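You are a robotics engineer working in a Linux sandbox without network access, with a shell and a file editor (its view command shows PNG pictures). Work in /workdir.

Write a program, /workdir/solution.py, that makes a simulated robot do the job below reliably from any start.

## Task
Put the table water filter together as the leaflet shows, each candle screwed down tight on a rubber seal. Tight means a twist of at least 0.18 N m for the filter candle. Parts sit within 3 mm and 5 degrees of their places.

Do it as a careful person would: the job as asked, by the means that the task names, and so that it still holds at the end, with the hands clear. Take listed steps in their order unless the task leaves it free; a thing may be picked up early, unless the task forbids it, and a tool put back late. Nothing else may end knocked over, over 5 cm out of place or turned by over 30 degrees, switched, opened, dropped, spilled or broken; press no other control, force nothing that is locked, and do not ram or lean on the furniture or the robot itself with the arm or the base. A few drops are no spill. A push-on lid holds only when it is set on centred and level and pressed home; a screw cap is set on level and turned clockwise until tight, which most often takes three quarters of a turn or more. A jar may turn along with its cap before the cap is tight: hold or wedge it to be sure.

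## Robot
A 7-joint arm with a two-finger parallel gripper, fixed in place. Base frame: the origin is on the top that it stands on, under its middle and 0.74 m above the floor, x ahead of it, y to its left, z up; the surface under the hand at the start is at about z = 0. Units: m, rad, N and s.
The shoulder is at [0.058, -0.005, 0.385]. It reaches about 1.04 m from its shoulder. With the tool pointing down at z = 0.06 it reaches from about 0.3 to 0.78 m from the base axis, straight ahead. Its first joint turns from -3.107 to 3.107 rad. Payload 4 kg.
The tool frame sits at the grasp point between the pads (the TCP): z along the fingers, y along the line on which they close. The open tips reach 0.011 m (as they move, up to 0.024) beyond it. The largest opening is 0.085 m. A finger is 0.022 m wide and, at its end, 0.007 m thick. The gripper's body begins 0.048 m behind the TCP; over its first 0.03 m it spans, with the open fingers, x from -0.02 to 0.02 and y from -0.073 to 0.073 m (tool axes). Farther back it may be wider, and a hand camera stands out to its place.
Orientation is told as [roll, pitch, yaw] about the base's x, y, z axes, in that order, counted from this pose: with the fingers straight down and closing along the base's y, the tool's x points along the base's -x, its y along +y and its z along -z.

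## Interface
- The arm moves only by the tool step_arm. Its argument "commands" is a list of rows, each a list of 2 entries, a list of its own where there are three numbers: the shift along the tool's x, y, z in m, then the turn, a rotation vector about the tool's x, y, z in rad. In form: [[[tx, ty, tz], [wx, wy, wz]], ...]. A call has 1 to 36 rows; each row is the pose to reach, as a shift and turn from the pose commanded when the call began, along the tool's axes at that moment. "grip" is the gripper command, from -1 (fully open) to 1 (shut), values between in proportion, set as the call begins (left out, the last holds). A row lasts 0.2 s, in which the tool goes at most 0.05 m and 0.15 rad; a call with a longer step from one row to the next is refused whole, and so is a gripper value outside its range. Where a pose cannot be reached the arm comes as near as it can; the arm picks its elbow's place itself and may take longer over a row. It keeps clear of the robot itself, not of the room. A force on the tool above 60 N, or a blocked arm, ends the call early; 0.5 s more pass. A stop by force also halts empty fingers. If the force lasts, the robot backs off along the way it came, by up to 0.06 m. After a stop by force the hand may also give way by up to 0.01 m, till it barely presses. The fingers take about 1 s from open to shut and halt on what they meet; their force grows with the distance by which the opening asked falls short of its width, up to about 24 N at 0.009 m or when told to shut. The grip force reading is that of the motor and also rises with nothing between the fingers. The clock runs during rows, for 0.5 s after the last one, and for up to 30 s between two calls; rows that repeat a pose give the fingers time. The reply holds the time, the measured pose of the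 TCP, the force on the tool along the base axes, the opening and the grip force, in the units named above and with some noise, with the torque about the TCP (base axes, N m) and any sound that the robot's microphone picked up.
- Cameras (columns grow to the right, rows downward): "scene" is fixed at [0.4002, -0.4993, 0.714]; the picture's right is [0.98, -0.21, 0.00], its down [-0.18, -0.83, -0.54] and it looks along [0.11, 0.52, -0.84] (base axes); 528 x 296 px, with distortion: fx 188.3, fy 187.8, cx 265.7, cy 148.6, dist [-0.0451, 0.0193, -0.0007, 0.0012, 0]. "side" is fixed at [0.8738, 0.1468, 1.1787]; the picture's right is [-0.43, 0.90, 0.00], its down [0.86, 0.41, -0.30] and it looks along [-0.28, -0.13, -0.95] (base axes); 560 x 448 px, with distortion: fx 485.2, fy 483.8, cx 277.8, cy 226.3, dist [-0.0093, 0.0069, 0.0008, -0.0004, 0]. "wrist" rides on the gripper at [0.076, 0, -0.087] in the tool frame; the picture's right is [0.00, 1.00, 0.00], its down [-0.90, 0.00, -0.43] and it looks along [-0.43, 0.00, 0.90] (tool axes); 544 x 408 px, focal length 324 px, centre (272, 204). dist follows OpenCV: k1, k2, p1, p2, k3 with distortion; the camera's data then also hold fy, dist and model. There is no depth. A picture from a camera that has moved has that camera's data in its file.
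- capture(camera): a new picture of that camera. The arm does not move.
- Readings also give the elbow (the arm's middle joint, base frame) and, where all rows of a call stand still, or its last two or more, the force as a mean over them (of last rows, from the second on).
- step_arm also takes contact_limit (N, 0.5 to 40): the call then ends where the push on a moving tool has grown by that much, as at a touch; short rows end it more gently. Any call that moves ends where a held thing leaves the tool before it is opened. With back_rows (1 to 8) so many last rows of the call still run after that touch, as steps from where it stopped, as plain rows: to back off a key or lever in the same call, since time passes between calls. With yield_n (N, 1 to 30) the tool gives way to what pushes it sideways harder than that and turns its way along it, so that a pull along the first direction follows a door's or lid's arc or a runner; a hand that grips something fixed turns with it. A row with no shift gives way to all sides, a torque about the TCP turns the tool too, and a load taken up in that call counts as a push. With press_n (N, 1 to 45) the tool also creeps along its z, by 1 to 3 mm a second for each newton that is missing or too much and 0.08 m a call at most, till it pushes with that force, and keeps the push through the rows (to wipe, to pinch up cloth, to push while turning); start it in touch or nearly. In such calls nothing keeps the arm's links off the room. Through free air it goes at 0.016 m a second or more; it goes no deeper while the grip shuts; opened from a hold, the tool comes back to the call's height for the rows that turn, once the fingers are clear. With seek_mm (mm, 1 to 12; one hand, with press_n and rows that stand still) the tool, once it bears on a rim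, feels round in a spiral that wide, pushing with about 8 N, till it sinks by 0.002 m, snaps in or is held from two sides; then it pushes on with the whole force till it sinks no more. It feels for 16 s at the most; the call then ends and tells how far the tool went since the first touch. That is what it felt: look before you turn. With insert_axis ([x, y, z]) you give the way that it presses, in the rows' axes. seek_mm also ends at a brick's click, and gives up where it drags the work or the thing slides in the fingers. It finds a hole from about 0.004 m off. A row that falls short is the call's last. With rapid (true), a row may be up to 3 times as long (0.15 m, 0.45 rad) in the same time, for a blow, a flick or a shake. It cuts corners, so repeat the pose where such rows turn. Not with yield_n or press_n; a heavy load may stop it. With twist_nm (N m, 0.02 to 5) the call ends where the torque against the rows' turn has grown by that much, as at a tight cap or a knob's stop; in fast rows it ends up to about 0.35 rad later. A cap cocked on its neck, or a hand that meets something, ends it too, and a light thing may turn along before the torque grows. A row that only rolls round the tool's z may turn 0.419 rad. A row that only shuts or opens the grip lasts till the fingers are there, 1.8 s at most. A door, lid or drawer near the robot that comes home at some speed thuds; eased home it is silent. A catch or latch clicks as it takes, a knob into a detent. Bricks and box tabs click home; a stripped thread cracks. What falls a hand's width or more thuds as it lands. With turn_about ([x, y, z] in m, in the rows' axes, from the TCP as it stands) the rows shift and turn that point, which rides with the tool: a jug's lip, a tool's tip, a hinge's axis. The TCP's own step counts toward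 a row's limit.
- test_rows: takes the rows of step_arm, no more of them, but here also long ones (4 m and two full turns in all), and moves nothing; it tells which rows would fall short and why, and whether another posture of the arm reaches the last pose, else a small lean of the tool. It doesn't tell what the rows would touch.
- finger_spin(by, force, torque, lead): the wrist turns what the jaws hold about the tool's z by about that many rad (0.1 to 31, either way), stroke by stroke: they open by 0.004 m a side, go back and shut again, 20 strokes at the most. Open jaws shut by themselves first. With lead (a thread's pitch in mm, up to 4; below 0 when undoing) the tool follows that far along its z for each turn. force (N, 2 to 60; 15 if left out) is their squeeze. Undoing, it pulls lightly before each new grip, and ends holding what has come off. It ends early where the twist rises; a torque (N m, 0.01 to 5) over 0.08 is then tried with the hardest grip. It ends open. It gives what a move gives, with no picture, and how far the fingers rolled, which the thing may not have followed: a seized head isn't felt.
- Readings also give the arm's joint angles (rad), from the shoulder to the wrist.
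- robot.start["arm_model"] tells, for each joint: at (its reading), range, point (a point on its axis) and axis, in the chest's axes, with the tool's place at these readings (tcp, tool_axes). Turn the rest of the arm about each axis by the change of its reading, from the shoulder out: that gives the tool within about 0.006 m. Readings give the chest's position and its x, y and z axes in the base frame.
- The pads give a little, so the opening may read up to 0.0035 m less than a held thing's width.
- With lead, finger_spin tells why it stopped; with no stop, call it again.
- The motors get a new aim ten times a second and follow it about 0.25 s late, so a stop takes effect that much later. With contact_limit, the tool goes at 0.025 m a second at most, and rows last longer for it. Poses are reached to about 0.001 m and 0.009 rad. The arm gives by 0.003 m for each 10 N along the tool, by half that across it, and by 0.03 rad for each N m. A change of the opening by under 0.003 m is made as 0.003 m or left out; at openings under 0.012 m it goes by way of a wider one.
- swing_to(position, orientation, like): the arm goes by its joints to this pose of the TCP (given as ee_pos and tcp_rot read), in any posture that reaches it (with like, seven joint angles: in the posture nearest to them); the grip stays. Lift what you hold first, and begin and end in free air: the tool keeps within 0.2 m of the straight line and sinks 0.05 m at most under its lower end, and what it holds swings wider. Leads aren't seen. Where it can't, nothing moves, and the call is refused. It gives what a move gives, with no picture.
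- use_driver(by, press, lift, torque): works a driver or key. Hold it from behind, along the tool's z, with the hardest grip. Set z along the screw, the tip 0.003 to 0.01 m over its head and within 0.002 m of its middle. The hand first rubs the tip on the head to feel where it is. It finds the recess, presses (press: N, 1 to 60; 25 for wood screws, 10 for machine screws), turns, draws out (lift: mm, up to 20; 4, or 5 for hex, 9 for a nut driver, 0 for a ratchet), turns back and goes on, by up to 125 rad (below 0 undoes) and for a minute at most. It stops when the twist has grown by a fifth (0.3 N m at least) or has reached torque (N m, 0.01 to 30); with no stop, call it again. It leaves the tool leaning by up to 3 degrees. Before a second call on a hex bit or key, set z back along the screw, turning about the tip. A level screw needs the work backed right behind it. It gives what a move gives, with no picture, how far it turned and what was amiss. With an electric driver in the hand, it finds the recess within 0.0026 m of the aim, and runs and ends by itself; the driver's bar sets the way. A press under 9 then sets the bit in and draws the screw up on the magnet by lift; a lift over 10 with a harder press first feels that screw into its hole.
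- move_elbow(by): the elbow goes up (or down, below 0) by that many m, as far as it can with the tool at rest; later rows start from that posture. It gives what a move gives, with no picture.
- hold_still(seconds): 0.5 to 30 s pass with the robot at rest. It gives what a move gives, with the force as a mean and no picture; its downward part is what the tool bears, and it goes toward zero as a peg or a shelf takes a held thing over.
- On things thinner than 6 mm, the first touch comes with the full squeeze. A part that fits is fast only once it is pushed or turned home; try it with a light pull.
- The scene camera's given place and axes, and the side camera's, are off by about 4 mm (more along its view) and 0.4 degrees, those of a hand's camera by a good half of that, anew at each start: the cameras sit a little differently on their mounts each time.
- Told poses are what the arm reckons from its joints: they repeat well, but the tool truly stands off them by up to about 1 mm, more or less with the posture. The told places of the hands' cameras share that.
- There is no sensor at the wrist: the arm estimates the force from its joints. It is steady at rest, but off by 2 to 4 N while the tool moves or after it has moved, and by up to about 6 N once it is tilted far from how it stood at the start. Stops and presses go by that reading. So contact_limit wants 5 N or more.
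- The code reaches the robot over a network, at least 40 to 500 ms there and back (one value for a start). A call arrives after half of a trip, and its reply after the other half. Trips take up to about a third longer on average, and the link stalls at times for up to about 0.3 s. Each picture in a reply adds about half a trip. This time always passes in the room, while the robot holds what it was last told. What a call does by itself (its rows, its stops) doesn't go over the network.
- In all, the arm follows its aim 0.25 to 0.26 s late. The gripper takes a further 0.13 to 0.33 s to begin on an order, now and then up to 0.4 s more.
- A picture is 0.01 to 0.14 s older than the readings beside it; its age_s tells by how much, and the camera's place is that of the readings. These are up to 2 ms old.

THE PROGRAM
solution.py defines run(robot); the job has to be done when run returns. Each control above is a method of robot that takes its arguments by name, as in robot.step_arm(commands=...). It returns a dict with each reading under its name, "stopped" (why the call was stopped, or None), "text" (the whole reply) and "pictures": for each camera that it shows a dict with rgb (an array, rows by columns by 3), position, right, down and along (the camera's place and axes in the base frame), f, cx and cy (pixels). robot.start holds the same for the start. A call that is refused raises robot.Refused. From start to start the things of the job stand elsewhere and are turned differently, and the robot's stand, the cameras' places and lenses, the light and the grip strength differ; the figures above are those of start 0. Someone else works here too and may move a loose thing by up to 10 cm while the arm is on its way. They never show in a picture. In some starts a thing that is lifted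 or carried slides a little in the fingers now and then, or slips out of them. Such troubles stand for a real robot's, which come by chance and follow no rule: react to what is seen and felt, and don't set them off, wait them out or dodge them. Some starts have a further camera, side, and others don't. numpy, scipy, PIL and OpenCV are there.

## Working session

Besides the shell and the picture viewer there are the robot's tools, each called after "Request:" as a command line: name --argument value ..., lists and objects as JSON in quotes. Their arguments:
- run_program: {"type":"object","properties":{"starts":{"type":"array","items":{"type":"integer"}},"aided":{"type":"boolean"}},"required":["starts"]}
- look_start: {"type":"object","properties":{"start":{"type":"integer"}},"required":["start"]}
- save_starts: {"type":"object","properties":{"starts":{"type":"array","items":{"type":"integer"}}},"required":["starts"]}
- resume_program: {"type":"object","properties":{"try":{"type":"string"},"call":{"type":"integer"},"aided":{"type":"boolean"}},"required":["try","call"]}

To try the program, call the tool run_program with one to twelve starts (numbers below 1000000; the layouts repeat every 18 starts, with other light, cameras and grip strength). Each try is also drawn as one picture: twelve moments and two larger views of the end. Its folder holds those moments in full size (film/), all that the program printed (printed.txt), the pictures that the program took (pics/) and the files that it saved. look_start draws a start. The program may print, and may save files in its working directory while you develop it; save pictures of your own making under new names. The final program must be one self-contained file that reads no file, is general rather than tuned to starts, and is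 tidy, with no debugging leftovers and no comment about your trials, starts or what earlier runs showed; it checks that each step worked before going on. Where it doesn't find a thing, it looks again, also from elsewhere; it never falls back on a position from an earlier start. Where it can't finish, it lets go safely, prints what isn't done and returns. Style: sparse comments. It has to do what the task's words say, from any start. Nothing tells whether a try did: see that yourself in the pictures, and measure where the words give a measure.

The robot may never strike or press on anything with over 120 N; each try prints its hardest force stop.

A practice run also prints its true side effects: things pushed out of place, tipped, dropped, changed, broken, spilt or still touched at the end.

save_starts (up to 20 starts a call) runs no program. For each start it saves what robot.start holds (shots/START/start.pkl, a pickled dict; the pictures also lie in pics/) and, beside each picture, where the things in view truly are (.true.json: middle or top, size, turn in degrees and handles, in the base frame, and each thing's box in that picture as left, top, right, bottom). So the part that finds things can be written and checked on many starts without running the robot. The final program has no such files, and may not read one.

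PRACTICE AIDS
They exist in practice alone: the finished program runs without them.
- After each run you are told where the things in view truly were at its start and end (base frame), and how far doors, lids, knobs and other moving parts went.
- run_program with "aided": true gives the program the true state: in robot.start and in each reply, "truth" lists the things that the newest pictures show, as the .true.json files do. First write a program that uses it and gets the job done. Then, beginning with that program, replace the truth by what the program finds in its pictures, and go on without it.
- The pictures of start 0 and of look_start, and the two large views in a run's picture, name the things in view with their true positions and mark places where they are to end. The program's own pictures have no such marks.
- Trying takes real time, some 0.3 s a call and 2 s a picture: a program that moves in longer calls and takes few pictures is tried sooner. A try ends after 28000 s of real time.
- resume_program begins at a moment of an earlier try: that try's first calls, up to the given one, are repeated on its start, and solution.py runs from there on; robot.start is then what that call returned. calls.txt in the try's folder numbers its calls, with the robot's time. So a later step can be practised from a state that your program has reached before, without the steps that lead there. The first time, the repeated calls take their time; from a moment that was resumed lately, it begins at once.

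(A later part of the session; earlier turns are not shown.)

```bash
cd /workdir && wc -l src/*.py && cat src/a_base.py
```

```text
  288 src/a_base.py
  377 src/b_vision.py
  171 src/c_plan.py
  494 src/d_job.py
 1330 total
"""Puts the table water filter together: seals, candles, drum, strainer, lid."""
from dataclasses import dataclass, field

import cv2
import numpy as np
from scipy.ndimage import map_coordinates
from scipy.optimize import least_squares
from scipy.spatial import Delaunay
from scipy.spatial.transform import Rotation

UP = np.array([0.0, 0.0, 1.0])
DOWN = np.diag([-1.0, 1.0, -1.0])
CAMERA = np.array([0.076, 0.0, -0.087])
CAMERA_PITCH = 0.444
WRIST = 0.309
WIDEST = 0.085
HOVER = 0.14

# A thing's frame lies in the middle of its foot, z along its axis; the crock's x points to its tap.
RADIUS = {'seal': 0.016, 'candle': 0.023, 'crock': 0.089, 'drum': 0.085, 'strainer': 0.087, 'lid': 0.087}
HEIGHT = {'seal': 0.008, 'candle': 0.089, 'crock': 0.120, 'drum': 0.122, 'strainer': 0.021, 'lid': 0.034}
COUNT = {'crock': 1, 'drum': 1, 'strainer': 1, 'lid': 1, 'candle': 3, 'seal': 3}
SEAT = {'seal': 0.100, 'candle': 0.108, 'drum': 0.100, 'strainer': 0.204, 'lid': 0.218}
DECK = 0.100
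DRUM_WALL = 0.0815
STUDS = np.array([[0.0463 * np.cos(a), 0.0463 * np.sin(a), 0.120] for a in np.radians([180, 60, -60])])
PITCH = 0.0018


class Setback(Exception):
    """A step went wrong and may be tried again."""


# ---------------------------------------------------------------- geometry

def turn(vector):
    return Rotation.from_rotvec(vector).as_matrix()


def rotvec(R):
    return Rotation.from_matrix(R).as_rotvec()


def about(axis, angle):
    return turn(np.multiply.outer(angle, np.eye(3)['xyz'.index(axis)]))


def length(v):
    return np.linalg.norm(v, axis=-1)


def unit(v):
    return v / np.maximum(length(v), 1e-9)[..., None]


def wrap(angle):
    return (angle + np.pi) % (2 * np.pi) - np.pi


def heading(v):
    return np.arctan2(v[..., 1], v[..., 0])


def circle(radius, z, n=48):
    a = np.arange(n) * 2 * np.pi / n
    return np.c_[radius * np.cos(a), radius * np.sin(a), np.full(n, z)]


def corners(xs, ys, zs):
    return np.array([[x, y, z] for x in xs for y in ys for z in zs])


def combinations(*lists):
    return [a.ravel() for a in np.meshgrid(*lists, indexing='ij')]


def plumb(R):
    """The tool's frame pointing straight down, with the fingers closing the same way."""
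    return about('z', heading(R[:, 1]) - np.pi / 2) @ DOWN


def lying(yaw):
    """Frame of a lying candle whose dome points along yaw; its x is down."""
    return about('z', yaw) @ about('y', np.pi / 2)


@dataclass(eq=False)
class Thing:
    kind: str
    p: np.ndarray
    R: np.ndarray = field(default_factory=lambda: np.eye(3))

    @property
    def middle(self):
        return self.p + self.R[:, 2] * HEIGHT.get(self.kind, 0) / 2

    @property
    def upright(self):
        return self.R[2, 2] > 0.9

    @property
    def floor(self):
        return round(self.p[2] - (0 if self.upright else RADIUS[self.kind]), 4)

    def place(self, points):
        return np.asarray(points) @ self.R.T + self.p

    def carried_by(self, p, R):
        return Thing(self.kind, p + R @ self.p, R @ self.R)

    def seen_from(self, p, R):
        return Thing(self.kind, R.T @ (self.p - p), R.T @ self.R)

    def blocks(self):
        foot, yaw = self.p[2], heading(self.R[:, 0])
        if self.kind == 'leaflet':
            wedge = [(0.0, 0.097, 0.07), (0.02, 0.077, 0.135), (0.04, 0.057, 0.2), (0.05, 0.032, 0.268)]
            wall = block(self.place([0, 0.42, 0]), 0, 2.0, (0.9, 0.2), yaw)
            return [block(self.place([0, y, 0]), 0.005, top, (0.212, half), yaw) for y, half, top in wedge] + [wall]
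        if self.kind == 'crock':
            tap = block(self.place([0.11, 0, 0]), 0.006, 0.06, (0.018, 0.008), yaw)
            return [block(self.p, RADIUS['crock'], 0.107), tap] + [block(s, 0.007, s[2]) for s in self.place(STUDS)]
        if self.kind == 'lid':
            return [block(self.p, RADIUS['lid'], foot + 0.015), block(self.p, 0.013, foot + HEIGHT['lid'])]
        if self.kind == 'candle' and not self.upright:
            return [block(self.middle, 0.006, foot + RADIUS['candle'], (0.039, 0.017), heading(self.R[:, 2]))]
        return [block(self.p, RADIUS[self.kind], foot + HEIGHT[self.kind])]

    def balls(self):
        if self.kind == 'seal':
            points, radius = [[0, 0, 0.004]], 0.016
        elif self.kind == 'candle':
            points, radius = [[0, 0, z] for z in (0.018, 0.045, 0.068)], 0.026
        else:
            levels = np.arange(0.011, HEIGHT[self.kind], 0.05)
            points, radius = np.vstack([circle(r, z, 16) for z in levels for r in (0.04, 0.075)]), 0.012
        return np.c_[self.place(points), np.full(len(points), radius)]


def block(centre, rounding, top, half=(0, 0), yaw=0, bottom=-1):
    """An obstacle: an upright prism on a rounded rectangle."""
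    return [centre[0], centre[1], rounding, top, *half, yaw, bottom]


STAND = [block((0, 0), 0.14, 0.09), block((0.02, 0.049), 0.002, 0.108, (0.105, 0.17), bottom=0.075),
         block((0.06, 0), 0.055, 0.44), block((-0.05, 0.176), 0.032, 1.2, bottom=0.075)]


def distance(points, blocks):
    x, y, rounding, top, half_x, half_y, yaw, bottom = np.asarray(blocks, float).T
    dx, dy, z = points[..., :1] - x, points[..., 1:2] - y, points[..., 2:]
    c, s = np.cos(yaw), np.sin(yaw)

    def outside(a, b):
        return np.hypot(np.maximum(a, 0), np.maximum(b, 0)) + np.minimum(np.maximum(a, b), 0)

    side = outside(np.abs(c * dx + s * dy) - half_x, np.abs(c * dy - s * dx) - half_y) - rounding
    return outside(side, np.maximum(z - top, bottom - z)).min(-1)


def tip_reach(opening):
    return np.sqrt(0.0567 ** 2 - (opening / 2 - 0.0055) ** 2) - 0.032


def hand_balls(opening):
    half, tip = opening / 2, tip_reach(opening)
    balls = [[0, 0, -0.09, 0.042], [0, 0, -0.125, 0.045], [0.08, 0, -0.1, 0.022], [-0.04, 0, -0.1, 0.024]]
    balls += [[0, 0, z, 0.048] for z in (-0.17, -0.21, -0.26, -0.31)]
    for s in (-1, 1):
        balls += [[0.007 * k, s * (half + 0.0035), tip - z, 0.005] for k in (-1, 1) for z in (0.004, 0.016)]
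        balls += [[0, s * (half + 0.004), tip - 0.03, 0.013], [0, s * (half + 0.011), tip - 0.047, 0.017],
                  [0, s * (0.036 + half / 2), -0.055, 0.02], [0, s * 0.035, -0.08, 0.022],
                  [0.075, s * 0.03, -0.137, 0.031]]
    return np.array(balls)


class Kinematics:
    def __init__(self, start):
        model = start['arm_model']
        axes, origin = np.array(start['chest axes']), np.array(start['chest position'])
        self.zero, self.range = np.array(model['at']), np.array(model['range'])
        self.point = np.array(model['point']) @ axes + origin
        self.axis = unit(np.array(model['axis']) @ axes)
        self.tcp = np.array(model['tcp']) @ axes + origin
        self.tool = turn(rotvec((np.array(model['tool_axes']) @ axes).T))
        self.shoulder = np.r_[self.point[0, :2], self.point[1, 2]]

    def forward(self, q):
        """Tool poses and the joints' points and axes for rows of joint angles."""
        R, t = np.tile(np.eye(3), (len(q), 1, 1)), np.zeros((len(q), 3))
        points, axes = np.empty((2, len(q), 7, 3))
        for j in range(7):
            points[:, j], axes[:, j] = R @ self.point[j] + t, R @ self.axis[j]
            R = R @ turn(np.outer(q[:, j] - self.zero[j], self.axis[j]))
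            t = points[:, j] - R @ self.point[j]
        return R @ self.tcp + t, R @ self.tool, points, axes

    def solve(self, p, R):
        """Elbow-up postures for rows of poses, and how far each is from a limit (below 0: out of reach)."""
        q = np.tile([0, 0.7, 0, 1.4, 0, 1.0, 0], (len(p), 1))
        q[:, 0] = heading(p - WRIST * R[:, :, 2] - self.shoulder)
        rest = self.forward(q)[1].transpose(0, 2, 1) @ R
        q[:, 6] = np.arctan2(rest[:, 0, 1] - rest[:, 1, 0], rest[:, 0, 0] + rest[:, 1, 1])
        free = np.array([1, 1, 0, 1, 1, 1, 1])[:, None]
        for _ in range(14):
            p_now, R_now, points, axes = self.forward(q)
            error = np.c_[p - p_now, 0.3 * rotvec(R @ R_now.transpose(0, 2, 1))]
            J = np.concatenate([np.cross(axes, p_now[:, None] - points), 0.3 * axes], 2) * free
            dq = (J @ np.linalg.solve(J.transpose(0, 2, 1) @ J + 1e-5 * np.eye(6), error[..., None]))[..., 0]
            q += dq / np.maximum(1, 2 * np.abs(dq).max(1))[:, None]
            q[:, 3] = np.maximum(q[:, 3], 0.05)
        q = wrap(q)
        slack = np.minimum(q - self.range[:, 0], self.range[:, 1] - q)
        slack = np.c_[slack, q[:, 1] + 0.35, q[:, 3] - 0.2, 1.9 - np.abs(q[:, 4]), q[:, 5]].min(1)
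        return q, np.where(length(error) < 1e-3, slack - 0.08, -1.0)

    def clearance(self, q, balls, blocks):
        p, R, points, _ = self.forward(q)
        shoulder, elbow, wrist = points[:, 1], points[:, 3], points[:, 5]
        links = [elbow + (wrist - elbow) * k for k in (0, 0.25, 0.5, 0.75)]
        links += [shoulder + (elbow - shoulder) * k for k in (0.5, 0.75)]
        arm = (distance(np.stack(links, 1), blocks) - 0.058).min(1)
        centres = p[:, None] + balls[:, :3] @ R.transpose(0, 2, 1)
        hand = (distance(centres, blocks) - balls[:, 3]).min(1)
        bulky = balls[:, 3] > 0.0165
        table = (centres[:, bulky, 2] - balls[bulky, 3]).min(1) + 0.01
        return np.minimum(np.minimum(arm, hand), table)


class Arm:
    def __init__(self, robot):
        self.robot = robot
        self.model = Kinematics(robot.start)
        self.read(robot.start)
        self.opening = self.width

    def read(self, reply):
        self.p = np.array(reply['ee_pos'])
        self.R = Rotation.from_euler('xyz', reply['tcp_rot']).as_matrix() @ DOWN
        self.q = np.array(reply['joint angles'])
        self.width, self.squeeze = reply['width'], reply['gripper_force']
        self.twist = reply['torque'][2]
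        self.stopped = reply.get('stopped') or ''

    def step(self, rows, opening=None, **options):
        if opening is not None:
            self.opening = opening
            options['grip'] = float(np.clip(1 - 2 * opening / WIDEST, -1, 1))
        self.read(self.robot.step_arm(commands=np.asarray(rows, float).tolist(), **options))
        return not self.stopped

    def follow(self, p, R, rest=0, **options):
        rows = np.stack([(p - self.p) @ self.R, rotvec(self.R.T @ R)], 1)
        return self.step(np.concatenate([rows] + [rows[-1:]] * rest), **options)

    def line(self, p, R=None, stride=0.04, **options):
        swing = np.zeros(3) if R is None else rotvec(self.R.T @ R)
        n = min(int(max(length(p - self.p) / stride, length(swing) / 0.12)) + 1, 32)
        share = np.arange(1, n + 1)[:, None] / n
        return self.follow(self.p + share * (p - self.p), self.R @ turn(share * swing), **options)

    def touch(self, p, R=None, force=8):
        """Goes slowly towards p; tells whether it met something."""
        return not self.line(p, R, stride=0.004, contact_limit=force)

    def grip(self, opening):
        self.step(np.zeros((1, 2, 3)), opening)

    def swing(self, q, pose=None, splits=2):
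        """Goes by the joints, which keeps the elbow where it was planned to be."""
        p, R = pose or [a[0] for a in self.model.forward(q[None])[:2]]
        angles = Rotation.from_matrix(R @ DOWN).as_euler('xyz')
        try:
            self.read(self.robot.swing_to(position=p.tolist(), orientation=angles.tolist(), like=q.tolist()))
        except self.robot.Refused:
            if not splits:
                return self.line(p, R, stride=0.02)
            return self.swing((self.q + q) / 2, None, splits - 1) and self.swing(q, pose, splits - 1)
        return not self.stopped

    def roll(self, angle, stride, sink=0.0, **options):
        """Rolls the tool about its z, clockwise seen from behind; returns how far it came."""
        n = int(np.ceil(abs(angle) / stride))
        before = self.q[6], self.R
        rows = np.arange(1, n + 1)[:, None, None] / n * np.array([[0, 0, sink], [0, 0, angle]])
        self.step(rows, **options)
        rough = before[0] - self.q[6]
        return rough + wrap(heading((before[1].T @ self.R)[:, 0]) - rough)
```

```bash
cd /workdir && cat src/b_vision.py
```

```text
# ---------------------------------------------------------------- seeing

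def rings(*profile):
    return np.vstack([circle(r, z, 64) for r, z in profile])


def sheet(across, up):
    """Points on the leaflet's page; it spans -1 to 1 across and 0 to 1 up."""
    across, up = combinations(across, up)
    return np.c_[0.21 * across, -0.096 + 0.153 * up, 0.265 * up]


@dataclass
class Outline:
    """The edge of the hull of some points; a colour is stronger inside it (sign 1) or outside."""
    colour: str
    points: np.ndarray
    sign: int = 1
    through: np.ndarray = None
    behind: np.ndarray = None


CANDLE_FOOT = rings((0.0235, 0), (0.0235, 0.016))
CANDLE_BODY = rings((0.0232, 0.016), *[(0.0232 * np.cos(a), 0.0715 + 0.018 * np.sin(a)) for a in np.linspace(0, 1.5, 8)])
DRUM_MOUTH = rings((0.080, 0.1223))
SEAL_HOLE = rings((0.0075, 0.0015)), rings((0.0075, 0.0078))
STRAINER_WELL = rings((0.0737, 0.004)), rings((0.0745, 0.0205))
OUTLINES = {
    'seal': [Outline('red', rings((0.016, 0.001), (0.016, 0.0078))),
             Outline('red', SEAL_HOLE[0], -1, SEAL_HOLE[1]), Outline('red', SEAL_HOLE[1], -1, SEAL_HOLE[0])],
    'candle': [Outline('cream', CANDLE_BODY), Outline('blue', CANDLE_FOOT, behind=CANDLE_BODY)],
    'candle from below': [Outline('cream', CANDLE_BODY, behind=CANDLE_FOOT), Outline('blue', CANDLE_FOOT)],
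    'crock': [Outline('light', rings((0.089, 0.093), (0.089, 0.100)))],
    'drum': [Outline('light', rings((0.0832, 0.1223))), Outline('light', DRUM_MOUTH, -1),
             Outline('black', rings((0.0833, 0.014)), -1, behind=rings((0.0832, 0.1223))),
             Outline('black', rings((0.080, 0.014)), 1, DRUM_MOUTH)],
    'strainer': [Outline('green', rings((0.087, 0.018), (0.087, 0.0217), (0.0775, 0.0015))),
                 Outline('green', STRAINER_WELL[0], -1, STRAINER_WELL[1]),
                 Outline('green', STRAINER_WELL[1], -1, STRAINER_WELL[0])],
    'lid': [Outline('blue', rings((0.087, 0.0055), (0.087, 0.011), (0.0125, 0.034)))],
    'leaflet': [Outline('cream', sheet((-1, 1), (0, 1)))]}
HOLES = [Outline('light', rings((0.0034, 0)) + stud, -1) for stud in STUDS]
LEAST_STEP = {'red': 0.2, 'blue': 0.08, 'green': 0.2, 'cream': 0.12, 'light': 0.06, 'black': 0.12}

# The level circle that a thing is first spotted by: colour, height, radius, width of the band, least contrast.
CUES = {'seal': ('red', 0.006, 0.016, 0.007, 0.3), 'candle': ('pale', 0.068, 0.024, 0.016, 0.12),
        'lying candle': ('pale', 0.023, 0.026, 0.02, 0.1), 'crock': ('white', 0.1, 0.089, 0.014, 0.12),
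        'drum': ('white', 0.122, 0.0835, 0.004, 0.05), 'strainer': ('green', 0.02, 0.087, 0.011, 0.25),
        'lid': ('blue', 0.009, 0.087, 0.014, 0.25)}
# How far a fit may shift and turn a held thing: along the pads, across them and downward, then about these.
HELD = {'seal': (0.0005, 0.0003, 0.0015, 0.003, 0.002, 0), 'candle': (0.001, 0.0003, 0.002, 0.005, 0.03, 0.005),
        'drum': (0.001, 0.0005, 0.002, 0.01, 0.02, 0.02), 'strainer': (0.001, 0.001, 0.002, 0.02, 0.03, 0),
        'lid': (0.001, 0.001, 0.002, 0.02, 0.03, 0)}


class View:
    def __init__(self, picture, arm, tint, mount, held=None):
        self.picture, self.tool = picture, (arm.p, arm.R)
        level = unit(np.cross(UP, arm.R[:, 1]))
        self.hanging = np.c_[level, arm.R[:, 1], np.cross(level, arm.R[:, 1])]
        self.f, self.centre = picture['f'], np.array([picture['cx'], picture['cy']]) - 0.5
        self.rgb = cv2.GaussianBlur(picture['rgb'].astype(np.float32), (0, 0), 0.7)
        self.doubt = 0.0005 if mount.any() else 0.002
        self.mount(mount)
        self.balance(tint)
        self.free = np.pad(np.ones(np.array(self.rgb.shape[:2]) - 6, np.float32), 3)
        half, tip = arm.width / 2, tip_reach(arm.width)
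        pad = np.vstack([corners((-0.011, 0.011), (half, half + out), [tip - z]) for out, z in ((0.008, 0), (0.015, 0.038))])
        link = np.vstack([corners((-0.013, 0.013), (half + 0.003, half + 0.02), [tip - 0.036]),
                          corners((-0.019, 0.019), (half * 0.7 - 0.002, half / 2 + 0.055), [-0.055])])
        for part in (pad, link, pad * [1, -1, 1], link * [1, -1, 1]):
            self.cover(part @ arm.R.T + arm.p)
        self.past_fingers = self.free.copy()
        if held:
            self.cover(held.carried_by(*self.tool).place(np.vstack([o.points for o in OUTLINES[held.kind]])))

    def balance(self, tint):
        r, g, b = cv2.split(self.rgb / np.float32(tint))
        level = (r + g + b) / 3 + 10
        warmth = (r - b) / level
        warmth = 4 * np.clip(np.minimum(warmth, 0.45 - warmth), -0.1, 0.18)
        white = np.clip(np.log(level / np.median(level[:len(level) * 3 // 5])), -0.15, 0.5)
        pale = np.clip(white + np.minimum(warmth, 0.45), 0, 0.7)
        page = cv2.morphologyEx(pale * (white > 0.05), cv2.MORPH_CLOSE, np.ones((21, 21)))
        printed = cv2.blur(np.maximum(0, page - pale), (61, 61)) > 0.02
        self.maps = {'red': np.clip((r - g - np.abs(g - b)) / level / 0.8, 0, 1),
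                     'blue': np.clip(np.minimum(b - r, 2 * (b - g)) / level / 0.7, 0, 1),
                     'green': np.clip((g - np.maximum(r, b)) / level / 0.5, 0, 1),
                     'light': level / 160, 'black': np.maximum(0, 1 - level / 160), 'cream': warmth, 'white': white,
                     'pale': pale, 'paper': page * printed - 0.2}

    def mount(self, error):
        """Places the camera, given how far it sits off its told place."""
        told = np.array([self.picture[k] for k in ('right', 'down', 'along')]).T
        self.origin, self.axes = self.picture['position'] + told @ error[:3], told @ turn(error[3:])

    def project(self, points):
        local = (points - self.origin) @ self.axes
        return self.f * local[..., :2] / np.maximum(local[..., 2:], 1e-3) + self.centre, local[..., 2]

    def cover(self, points):
        pixels, depth = self.project(points)
        if (depth > 0.02).sum() > 2:
            hull = cv2.convexHull(np.round(pixels[depth > 0.02]).astype(np.int32))
            cv2.fillConvexPoly(self.free, hull, 0)
            cv2.polylines(self.free, [hull], True, 0, 7)

    def ignore(self, leaflet):
        if leaflet:
            self.cover(leaflet.place(sheet(np.linspace(-1, 1, 9), np.linspace(0, 1, 9))))

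    @staticmethod
    def read(image, pixels):
        return map_coordinates(image, [pixels[..., 1], pixels[..., 0]], order=1)

    def sample(self, colour, points):
        pixels = self.project(points)[0]
        return self.read(self.maps[colour], pixels) * self.read(self.free, pixels)

    def spots(self, cue, floor):
        """Places on a level where a cue stands out, the clearest first."""
        colour, height, radius, band, least = CUES[cue]
        cell = band / 4 if cue != 'drum' else band / 2
        span = np.arange(-0.65, 0.65, cell)
        corner = np.r_[self.origin[:2] + span[0], floor + height]
        plane = self.axes.T @ np.c_[[cell, 0, 0], [0, cell, 0], corner - self.origin]
        warp = np.array([[self.f, 0, self.centre[0]], [0, self.f, self.centre[1]], [0, 0, 1]]) @ plane
        value, seen = (cv2.warpPerspective(image, warp, (len(span),) * 2, flags=cv2.WARP_INVERSE_MAP | cv2.INTER_LINEAR)
                       for image in (self.maps[colour] * self.free, self.free))
        steps = np.arange(len(span))
        ahead = plane[2, 0] * steps + plane[2, 1] * steps[:, None] + plane[2, 2] > 0.02
        n = int((radius + band) / cell)
        off = np.hypot(*np.mgrid[-n:n + 1, -n:n + 1]) * cell - radius
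        contrast = 0
        for side in (-1, 1):
            kernel = (np.abs(off - side * band / 2) < band / 2).astype(np.float32)
            total, share = (cv2.filter2D(a * ahead, -1, kernel / kernel.sum(), borderType=0) for a in (value, seen))
            contrast = contrast - side * total / np.maximum(share, 0.01) - (share < 0.3)
        rows, columns = np.nonzero((contrast > least) & (contrast == cv2.dilate(contrast, np.ones((9, 9)))))
        best = np.argsort(-contrast[rows, columns])[:4 * COUNT[cue.split()[-1]]]
        return np.c_[corner[:2] + cell * np.c_[columns, rows][best], np.full(len(best), floor)]

    def trace(self, thing, outline):
        """Points along an outline where the thing does not hide it, with the outward way in the picture."""
        points = thing.place(outline.points)
        pixels, depth = self.project(points)
        if depth.min() < 0.02:
            return np.zeros((0, 3)), np.zeros((0, 2))
        hull = cv2.convexHull(pixels.astype(np.float32), returnPoints=False)[:, 0]
        hull = np.r_[hull, hull[0]]
        sides = np.diff(pixels[hull], axis=0)
        run = np.r_[0, np.cumsum(length(sides))]
        at = np.linspace(0, run[-1], int(np.clip(run[-1] / 4, 12, 200)) + 1)[1:] - 0.01
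        points = np.stack([np.interp(at, run, a) for a in points[hull].T], 1)
        normals = unit(sides[np.searchsorted(run, at) - 1])[:, ::-1] * [1, -1]
        for other, sign in ((outline.through, 1), (outline.behind, -1)):
            if other is not None:
                hull = cv2.convexHull(self.project(thing.place(other))[0].astype(np.float32))
                keep = np.array([sign * cv2.pointPolygonTest(hull, u, True) > (0 if sign > 0 else 2.5)
                                 for u in self.project(points)[0].tolist()], bool)
                points, normals = points[keep], normals[keep]
        return points, normals

    def edges(self, thing, outline, reach, free):
        """Looks across an outline: its points and normals, the offsets of the edges, and the share in view."""
        points, normals = self.trace(thing, outline)
        pixels, depth = self.project(points)
        seen = self.read(free, pixels) > 0.9
        points, normals, pixels, depth = points[seen], normals[seen], pixels[seen], depth[seen]
        wide = int(np.clip(reach * self.f / depth.mean(), 2, 40)) if seen.any() else 2
        across = np.arange(-wide - 2, wide + 3)
        where = pixels[:, None] + across[:, None] * normals[:, None]

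        def fall(colour):
            profile = self.read(self.maps[colour], where)
            return outline.sign * (profile[:, :-2] - profile[:, 2:])

        step = fall(outline.colour) + (np.abs(fall('light')) if outline.colour == 'cream' else 0)
        before, peak, after = step[:, :-2], step[:, 1:-1], step[:, 2:]
        good = (peak >= before) & (peak > after) & (peak > LEAST_STEP[outline.colour])
        good &= self.read(free, where[:, 2:-2]) > 0.9
        best = np.arange(len(points)), np.argmax(good * np.minimum(peak, 1) / (1 + 2 * (across[2:-2] / wide) ** 2), 1)
        fine = 0.5 * (after - before)[best] / np.maximum((2 * peak - before - after)[best], 1e-6)
        offsets = np.where(good[best], across[2:-2][best[1]] + fine, np.nan)
        return points, normals, offsets, len(seen)

    def outlines(self, thing):
        below = thing.kind == 'candle' and (self.origin - thing.p) @ thing.R[:, 2] < 0.016
        return OUTLINES['candle from below' if below else thing.kind]

    def fit(self, thing, freedom, reach=0.008, outlines=None, in_hand=False):
        """Moves a thing till its outlines lie on edges; also returns how well the picture bears it out."""
        axes, free = (self.hanging, self.past_fingers) if in_hand else (np.eye(3), self.free)
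        moved = np.zeros(6)
        for reach in (reach, reach, reach / 2, 0.002, 0.001):
            shape = outlines or self.outlines(thing)
            *parts, counts = zip(*[self.edges(thing, outline, reach, free) for outline in shape])
            points, normals, offsets = (np.concatenate(a) for a in parts)
            found, offsets = np.isfinite(offsets), np.nan_to_num(offsets)
            if found.sum() < 6:
                return thing, 0.0
            # Each colour may bleed a little over its edges.
            bleed = np.array([[o.sign * (o.colour == c) for c in LEAST_STEP] for o in shape])
            bleed = np.repeat(bleed, [len(a) for a in parts[0]], 0)
            local = (points - self.origin) @ self.axes
            zoom = self.f / local[:, 2]
            pull = zoom[:, None] * np.c_[normals, -(normals * local[:, :2]).sum(1) / local[:, 2]] @ self.axes.T
            J = np.c_[np.c_[pull @ axes, np.cross(points - thing.middle, pull) @ axes] * freedom, 0.4 * bleed]
            step, prior = np.zeros(J.shape[1]), np.r_[moved, np.zeros(len(LEAST_STEP))]
            for _ in range(5):
                weights = found / (1 + ((offsets - J @ step) / np.maximum(0.5, reach / 3 * zoom)) ** 2)
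                weighted = J.T * weights * min(2, 60 / found.sum())
                step = np.linalg.solve(weighted @ J + np.eye(len(step)), weighted @ offsets - prior)
            moved += step[:6]
            shift, spin = (step[:6] * freedom).reshape(2, 3) @ axes.T
            thing = Thing(thing.kind, thing.middle + shift + turn(spin) @ (thing.p - thing.middle), turn(spin) @ thing.R)
        close = found & (np.abs(offsets - J @ step) < 0.7 + 0.0006 * zoom)
        support = ((close @ np.abs(bleed) + 2) / (np.abs(bleed).sum(0) + 2)).min()
        return thing, support * (1 if in_hand else min(1, 0.4 + len(points) / sum(counts)))

    def settle(self, guess, reach=0.008):
        """Fits a thing that rests on a level; the camera's height is in some doubt."""
        turns = guess.kind == 'leaflet' or not guess.upright
        thing, support = self.fit(guess, np.array([0.02, 0.02, self.doubt, 0, 0, 0.3 * turns]), reach)
        rise = abs(thing.p[2] - guess.p[2])
        return Thing(guess.kind, np.r_[thing.p[:2], guess.p[2]], thing.R), support * (rise < 0.003 + 3 * self.doubt)

    def along_bar(self, strainer):
        frames = strainer.R @ about('z', np.radians(np.arange(-90, 90)))
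        reaches = np.r_[-0.066:-0.015:0.006, 0.018:0.067:0.006]
        points = strainer.place([0, 0, 0.005]) + reaches[:, None] * frames[:, None, :, 0]
        green = self.read(self.maps['green'], self.project(points)[0]).mean(1)
        return Thing('strainer', strainer.p, frames[np.argmax(sum(np.roll(green, k) for k in range(-2, 3)))])

    def lying_at(self, spot):
        """The lying candle near a spot that best matches a blue foot and a pale body."""
        yaw, along, across = combinations(np.radians(np.arange(0, 360, 8)), np.arange(-0.075, -0.025, 0.005), (-0.006, 0, 0.006))
        frames = lying(yaw)
        feet = spot + RADIUS['candle'] * UP + along[:, None] * frames[:, :, 2] + across[:, None] * frames[:, :, 1]

        def mean(colour, *ranges):
            return self.sample(colour, feet[:, None] + corners(*ranges) @ frames.mT).mean(1)

        top = [-0.016], (-0.014, 0, 0.014)
        score = mean('blue', *top, (0.004, 0.012)) - mean('blue', *top, [0.022]) + 2 * mean('pale', *top, (0.025, 0.05, 0.072))
        score -= mean('pale', [0], (-0.029, 0.029), (0.025, 0.05, 0.072))
        return Thing('candle', feet[np.argmax(score)], frames[np.argmax(score)])

    def find(self, kind, floor=0.0, hints=()):
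        """The things of a kind that rest on a level, the surest first; less is asked of one that is expected."""
        guesses = [Thing(kind, p) for p in self.spots(kind, floor)]
        if kind == 'candle':
            guesses += [self.lying_at(p) for p in self.spots('lying candle', floor)]
        fits = [self.settle(t, 0.008 if t.upright else 0.012) for t in guesses]
        for hint, reach in [(t, reach) for t in hints for reach in (0.003, 0.008)]:
            thing, support = self.settle(hint, reach)
            fits.append((thing, support + 0.15 * (length(thing.middle - hint.middle) < 0.008)))
        found = []
        for thing, support in sorted(fits, key=lambda fit: -fit[1]):
            ray = unit(thing.middle - self.origin)
            if support > 0.7 and all(length(np.cross(t.middle - self.origin, ray)) > 1.2 * RADIUS[kind] for t in found):
                found.append(self.along_bar(thing) if kind == 'strainer' else thing)
                found[-1].support = support
        return found

    def find_crock(self, known, capped=0):
        """The crock by its flange, then by the holes in its open studs; None where it is not to be seen."""
        guesses = [known] * bool(known) + [Thing('crock', p, known.R if known else np.eye(3)) for p in self.spots('crock', 0)]
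        for crock, support in sorted(map(self.settle, guesses), key=lambda fit: -fit[1]):
            self.support = support
            if support < (0.45 if capped else 0.6):
                break
            if capped == 3:
                if self.sample('pale', crock.place(STUDS + 0.06 * UP)).max() > 0.4:
                    return crock
                continue
            frames = crock.R @ about('z', np.radians(np.arange(-60, 60, 1.5)))
            points = crock.p + (STUDS[capped:, None] + rings((0.001, 0), (0.005, 0))[::8]) @ frames.mT[:, None]
            light = self.sample('light', points)
            depth = (1 - light[..., :8].mean(-1) / np.maximum(np.median(light[..., 8:], -1), 0.8)) * (light.min(-1) > 0)
            depth *= np.median(light[..., 8:], -1) > 0.8
            best = np.argmax(depth.sum(1))
            self.depth = depth[best]
            if depth[best].max() > 0.15:
                holes = [hole for hole, clear in zip(HOLES[capped:], depth[best] > 0.1) if clear]
                return self.fit(Thing('crock', crock.p, frames[best]), np.array([0.001, 0.001, 0, 0, 0, 0.05]), 0.002, holes)[0]

    def shows(self, thing, blocks):
        """Whether nothing keeps a thing out of this picture."""
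        ray = thing.middle + np.linspace(0.05, 1, 40)[:, None] * (self.origin - thing.middle)
        return self.read(self.free, self.project(thing.middle[None])[0])[0] > 0.9 and distance(ray, blocks).min() > 0

    def in_hand(self, held):
        """How a thing lies between the fingers, in the tool's frame; None where it is not about there."""
        was, fits = held.carried_by(*self.tool), []
        for slide, reach in ((0, 0.002), (0.003, 0.003), (0.007, 0.003), (0.011, 0.003), (0.005, 0.01)):
            guess = Thing(was.kind, was.p + slide * self.hanging[:, 2], was.R)
            thing, support = self.fit(guess, np.array(HELD[held.kind]), reach, in_hand=True)
            fits.append((thing, support - 0.04 * bool(slide)))
        thing, support = max(fits, key=lambda fit: fit[1])
        self.support = support
        if support > 0.45:
            return (self.along_bar(thing) if held.kind == 'strainer' else thing).seen_from(*self.tool)


def find_leaflet(views):
    def paper(points):
        return sum(view.sample('paper', points) for view in views)

    x, y = combinations(np.arange(-0.4, 1.1, 0.025), np.arange(-0.9, 0.9, 0.025))
    places = np.c_[x, y, np.zeros(len(x))]
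    places = places[np.argsort(-paper(places + 0.14 * UP))[:500], None, None]
    frames = about('z', np.radians(np.arange(0, 360, 7.5)))
    inside = sheet(np.linspace(-0.9, 0.9, 6), (0.08, 0.35, 0.65, 0.92))
    outside = np.vstack([sheet((-1.12, 1.12), (0.1, 0.37, 0.63, 0.9)), sheet(np.linspace(-0.9, 0.9, 6), (-0.09, 1.09))])
    score = paper(places + inside @ frames.mT).mean(-1) - np.maximum(0, paper(places + outside @ frames.mT)).mean(-1)
    best = np.unravel_index(np.argsort(-score, axis=None)[:10], score.shape)
    fits = [view.settle(Thing('leaflet', places[i, 0, 0], frames[k]), 0.025) for i, k in zip(*best) for view in views]
    leaflet, support = max(fits, key=lambda fit: fit[1])
    leaflet.support = support
    return leaflet if support > 0.65 else None


class Eye:
    """The hand's camera, with its colour cast and the error of its mount."""

    def __init__(self, arm):
        self.arm, self.tint, self.mount = arm, np.ones(3), np.zeros(6)

    def look(self, held=None):
        picture = self.arm.robot.capture(camera='wrist')['pictures']['wrist']
        return View(picture, self.arm, self.tint, self.mount, held)

    def balance(self, views):
        """Takes the colour cast from the grey table."""
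        table, colours = corners(np.arange(0.25, 0.7, 0.01), np.arange(-0.25, 0.35, 0.01), [0]), []
        for view in views:
            pixels = view.project(table)[0]
            columns, rows = pixels[view.read(view.free, pixels) > 0.9].astype(int).T
            colours.append(view.rgb[rows, columns] + 1)
        colours = np.vstack(colours)
        self.tint = np.median(colours / colours[:, 1:2], 0)
        for view in views:
            view.balance(self.tint)

    def calibrate(self, views, crock):
        """Finds the mount's error from several looks at the studs; returns the crock as it truly stands."""
        sightings = []
        for view in views:
            seen = view.find_crock(crock)
            for stud, hole in zip(STUDS, HOLES if seen else []):
                there, support = view.fit(seen, np.array([0.01, 0.01, 0, 0, 0, 0]), 0.002, [hole])
                if support > 0.8:
                    sightings.append((view, stud, view.project(there.place(stud))[0]))
        if len(sightings) < 8:
            raise Setback('the studs are not clear in the pictures')
        spread = np.r_[[0.002] * 3, [0.005] * 3]

        def placed(v):
            return Thing('crock', crock.p + [*v[:2], 0], about('z', v[2]) @ crock.R)

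        def misfit(v):
            for view in views:
                view.mount(v[3:])
            errors = [view.project(placed(v).place(stud))[0] - pixel for view, stud, pixel in sightings]
            return np.r_[np.ravel(errors), 0.3 * v[3:] / spread]

        result = least_squares(misfit, np.r_[0, 0, 0, self.mount], loss='soft_l1', f_scale=0.5, x_scale=0.001)
        self.result = result
        if np.median(np.abs(result.fun)) > 1:
            raise Setback('the looks at the studs do not agree')
        self.mount, crock = result.x[3:], placed(result.x)
        frames = crock.R @ about('z', np.radians([0, 120, 240]))
        tap = crock.p + corners((0.105, 0.115, 0.125), [0], (0.03, 0.045)) @ frames.mT
        return Thing('crock', crock.p, frames[np.argmax(sum(view.sample('blue', tap).mean(1) for view in views))])
```

```bash
cd /workdir && cat src/c_plan.py; cat dev/build.py; cat dev/ed.py
```

```text
# ---------------------------------------------------------------- planning

YAWS = np.radians(np.arange(-180, 180, 15))
FLIP = np.radians(45)

# Opening before the grip, opening asked for, width when held, height of the finger tips over the foot.
GRIP = {'seal': (0.046, 0.0275, 0.030, 0.0016), 'candle': (0.066, 0.0, 0.0455, 0.053),
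        'drum': (0.030, 0.0, 0.003, 0.092), 'strainer': (0.040, 0.0, 0.016, 0.0066),
        'lid': (0.050, 0.0, 0.025, 0.018)}


@dataclass
class Grasp:
    """A tool pose in the frame of a thing, the way up from it, and what follows: mount, stand or lay."""
    thing: Thing
    p: np.ndarray
    R: np.ndarray
    away: np.ndarray
    opening: float
    then: str
    cost: float

    def pose(self):
        return self.thing.place(self.p), self.thing.R @ self.R


def way_up(R, kind):
    """From a grip to the pose over it: between the fingers, and for a small thing partly along the tool."""
    way = unit(UP - R[:, 2, 1:2] * R[:, :, 1])
    if kind in ('seal', 'candle'):
        way = way - R[:, :, 2]
    return way * HOVER / way[:, 2:]


def upright_grips(thing, azimuth):
    kind = thing.kind
    _, _, width, low = GRIP[kind]
    steepest = {'seal': 45, 'candle': 45, 'drum': 20, 'strainer': 45, 'lid': 50}[kind]
    leans = np.radians([a for a in (0, 10, -10, 20, -20, 30, -30, 38, -38, 45, 50) if abs(a) <= steepest])
    yaw, lean, side = combinations(azimuth + YAWS, leans, [-DRUM_WALL, DRUM_WALL] if kind == 'drum' else [0.0])
    R = about('z', yaw) @ DOWN @ about('y', lean)
    tip, corner = tip_reach(width) * R[:, :, 2], -0.011 * np.sign(lean)[:, None] * R[:, :, 0]
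    share = np.minimum(2 * np.abs(lean), 0.65) if kind == 'seal' else np.abs(lean)
    p = thing.p + side[:, None] * R[:, :, 1] - tip - share[:, None] * corner
    if kind == 'candle':
        low = low - 0.02 * np.abs(lean)
    p[:, 2] = thing.p[2] + low - tip[:, 2] - corner[:, 2]
    direct = np.abs(lean) < (0.01 if kind == 'candle' else 0.36)
    return p, R, np.full(len(p), GRIP[kind][0]), np.where(direct, 'mount', 'stand'), 3 * np.abs(lean) + 2.0 * ~direct


def lying_grips(thing, pitches=(45, 38, 52, 25, 12, 0, -12, -25, -35, -45), rolls=(0, 12, -12, 20, -20, 28, -28), sides=(0, 1)):
    """Grips across a lying candle. One that points well towards its foot can stand it up."""
    pitch, roll, side = combinations(np.radians(pitches), np.radians(rolls), np.pi * np.array(sides))
    frame = about('z', heading(-thing.R[:, 2]) + np.pi) @ DOWN @ about('x', roll)
    R = frame @ about('y', pitch) @ about('z', side)
    opening = np.where(np.abs(roll) > 0.3, 0.055, GRIP['candle'][0])
    depth = tip_reach(0.046) * np.cos(pitch) + 0.011 * np.abs(np.sin(pitch))
    lift = np.maximum(0.002, depth - (0.0205 - (opening / 2 + 0.004) * np.abs(np.sin(roll))) / np.cos(roll))
    p = thing.middle - lift[:, None] * frame[:, :, 2]
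    stands = pitch > 0.6
    cost = np.where(stands, 2 + 3 * np.abs(pitch - FLIP), 5 + np.abs(pitch)) + 3 * np.abs(roll)
    return p, R, opening, np.where(stands, 'stand', 'lay'), np.where(depth - lift > 0.006, cost, np.inf)


def centred(held):
    """A thing in the tool's frame as the closing fingers leave it."""
    if held.kind == 'drum':
        return Thing('drum', np.r_[held.p[0], np.sign(held.p[1]) * DRUM_WALL, held.p[2]], held.R)
    axis = unit(held.R[:, 2] * [1, 0, 1])
    p = held.middle * [1, 0, 1] - axis * HEIGHT[held.kind] / 2
    x = UP if held.kind == 'candle' and abs(axis[2]) < 0.95 else held.R[:, 0]
    x = unit(x - (x @ axis) * axis)
    return Thing(held.kind, p, np.c_[x, np.cross(axis, x), axis])


class Planner:
    def __init__(self, arm):
        self.arm, self.model = arm, arm.model
        self.failed = []

    def rate(self, p, R, away, balls, blocks):
        """Cost of coming to each pose from over it: infinite where the arm would hit or fall short."""
        cost = np.zeros(len(p))
        for share in (0.0, 1.0, 0.2, 0.5):
            left = np.flatnonzero(np.isfinite(cost))
            if not len(left):
                break
            q, slack = self.model.solve(p[left] + share * away[left], R[left])
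            clear = self.model.clearance(q, balls, blocks)
            worry = 1.5 * np.maximum(0, 1 - clear / 0.02) ** 2 + np.maximum(0, 1 - slack / 0.25) ** 2
            if share == 1.0:
                worry += 0.1 * np.abs(q - self.arm.q).max(1) + 0.1 * q[:, 6] ** 2
            cost[left] += np.where((slack > 0) & (clear > 0.002), worry, np.inf)
        return cost

    def grasp(self, thing, blocks, grips=None):
        azimuth = heading(thing.p - self.model.shoulder)
        p, R, opening, then, cost = grips or (upright_grips(thing, azimuth) if thing.upright else lying_grips(thing))
        away = way_up(R, thing.kind)
        for p_bad, R_bad in self.failed:
            cost += 4 * (length(p - p_bad) < 0.02) * (length(rotvec(R_bad.T @ R)) < 0.33)
        # What a thing rests on is no obstacle to the finger tips.
        blocks = np.array(blocks)
        blocks[np.abs(blocks[:, 3] - thing.floor) < 0.01, 3] = thing.floor - 0.01
        for wide in np.unique(opening):
            these = opening == wide
            cost[these] += self.rate(p[these], R[these], away[these], hand_balls(wide), blocks)
        i = np.argmin(cost)
        return Grasp(thing, (p[i] - thing.p) @ thing.R, thing.R.T @ R[i], away[i], opening[i], then[i], cost[i])

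    def putting(self, held, places, frames, blocks, away=None):
        """Costs of putting the held thing into each of the given poses."""
        R = frames @ held.R.T
        p = places - R @ held.p
        away = way_up(R, held.kind) if away is None else np.tile(away, (len(p), 1))
        return self.rate(p, R, away, hand_balls(GRIP[held.kind][0]), blocks)

    def spot(self, held, table, blocks, goal, upright):
        """A free place on the table where the held thing can be put down and gripped better."""
        x, y = combinations(np.arange(0.0, 0.8, 0.04), np.arange(-0.6, 0.6, 0.04))
        spots = np.c_[x, y, np.zeros(len(x))]
        room = distance(spots, blocks) - (RADIUS[held.kind] if upright else 0.05)
        usable = (table.find_simplex(spots[:, :2]) >= 0) & (room > 0.015)
        usable &= np.abs(length(spots[:, :2] - self.model.shoulder[:2]) - 0.5) < 0.19
        spots, room = spots[usable], room[usable]
        worry = length(spots - goal) + length(spots[:, :2] - self.arm.p[:2]) + 20 * np.maximum(0, 0.07 - room)
        for batch in np.array_split(np.argsort(worry), len(spots) // 20 + 1):
            i, yaw = combinations(batch, YAWS)
            frames = about('z', yaw) if upright else lying(yaw)
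            places = spots[i] + (0 if upright else RADIUS['candle'] * UP - HEIGHT['candle'] / 2 * frames[:, :, 2])
            cost = worry[i] + self.putting(held, places, frames, blocks)
            for k in np.argsort(cost)[:np.isfinite(cost).sum()][:80]:
                thing = Thing(held.kind, places[k], frames[k])
                after = self.grasp(thing, blocks, None if upright else lying_grips(thing, [45], [0], [0]))
                if after.cost < 3.5 and after.then == ('mount' if upright else 'stand'):
                    return thing
        raise Setback(f'no free place to put the {held.kind} down')

    def route(self, p, R, balls, blocks):
        """Postures to pass through on a clear way to a pose, as low as may be."""
        model = self.model
        goal, slack = model.solve(p[None], R[None])
        if slack[0] < -0.07:
            raise Setback('a pose is out of reach')
        ends = np.array([self.arm.q, goal[0]])
        blocks = blocks + [block((0, 0), 2, 0.1)]
        wanted = min(0.03, model.clearance(ends, balls, blocks).min() - 0.004)
        tips, frames = model.forward(ends)[:2]
        options = [[]]
        for level in (0.24, 0.31, 0.38, 0.45):
            raised = np.c_[tips[:, :2], np.maximum(tips[:, 2], level)]
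            wrist = raised - WRIST * frames[:, :, 2] - model.shoulder
            raised += wrist * (np.clip(length(wrist), 0.3, 0.69) / length(wrist) - 1)[:, None]
            vias, slack = model.solve(raised, frames)
            first, last = ([q] if ok else [] for q, ok in zip(vias, (tips[:, 2] < level - 0.02) & (slack > -0.07)))
            options += [first, last, first + last]
        middle = np.r_[np.clip(ends[:, 0].mean(), -0.6, 0.6), 0.25, 0, 1.55, 0, 1.34, ends[:, 6].mean()]
        best = -np.inf, None
        for vias in options + [first + [middle] + last]:
            stops = [ends[0], *vias, ends[1]]
            path = np.vstack([np.linspace(a, b, 50) for a, b in zip(stops, stops[1:])])
            clear = model.clearance(path, balls, blocks).min()
            if clear >= wanted:
                return stops[1:]
            best = max(best, (clear, stops[1:]), key=lambda option: option[0])
        if best[0] < 0.004:
            raise Setback('no clear way for the arm')
        return best[1]
import sys,os
R='/workdir/'
parts=['src/a_base.py','src/b_vision.py','src/c_plan.py','src/d_job.py']
extra=sys.argv[1:]
if 'aid' in extra: parts.remove('src/b_vision.py')
s=''.join(open(R+p).read() for p in parts)+''.join(open(R+'dev/%s.py'%e).read() for e in extra)
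compile(s,'solution.py','exec'); open(R+'solution.py','w').write(s); print(len(s.split('\n')),'lines')
def sub(path,old,new,n=1):
    p='/workdir/src/'+path; s=open(p).read()
    assert s.count(old)>=1,('missing',old[:60]); assert n!=1 or s.count(old)==1,('many',old[:60])
    open(p,'w').write(s.replace(old,new))
def cut(path,a,b,new):
    p='/workdir/src/'+path; s=open(p).read(); assert s.count(a)==1,('start',a,s.count(a)); i=s.index(a); j=s.index(b,i+1) if b else len(s)
    open(p,'w').write(s[:i]+new+s[j:])
```

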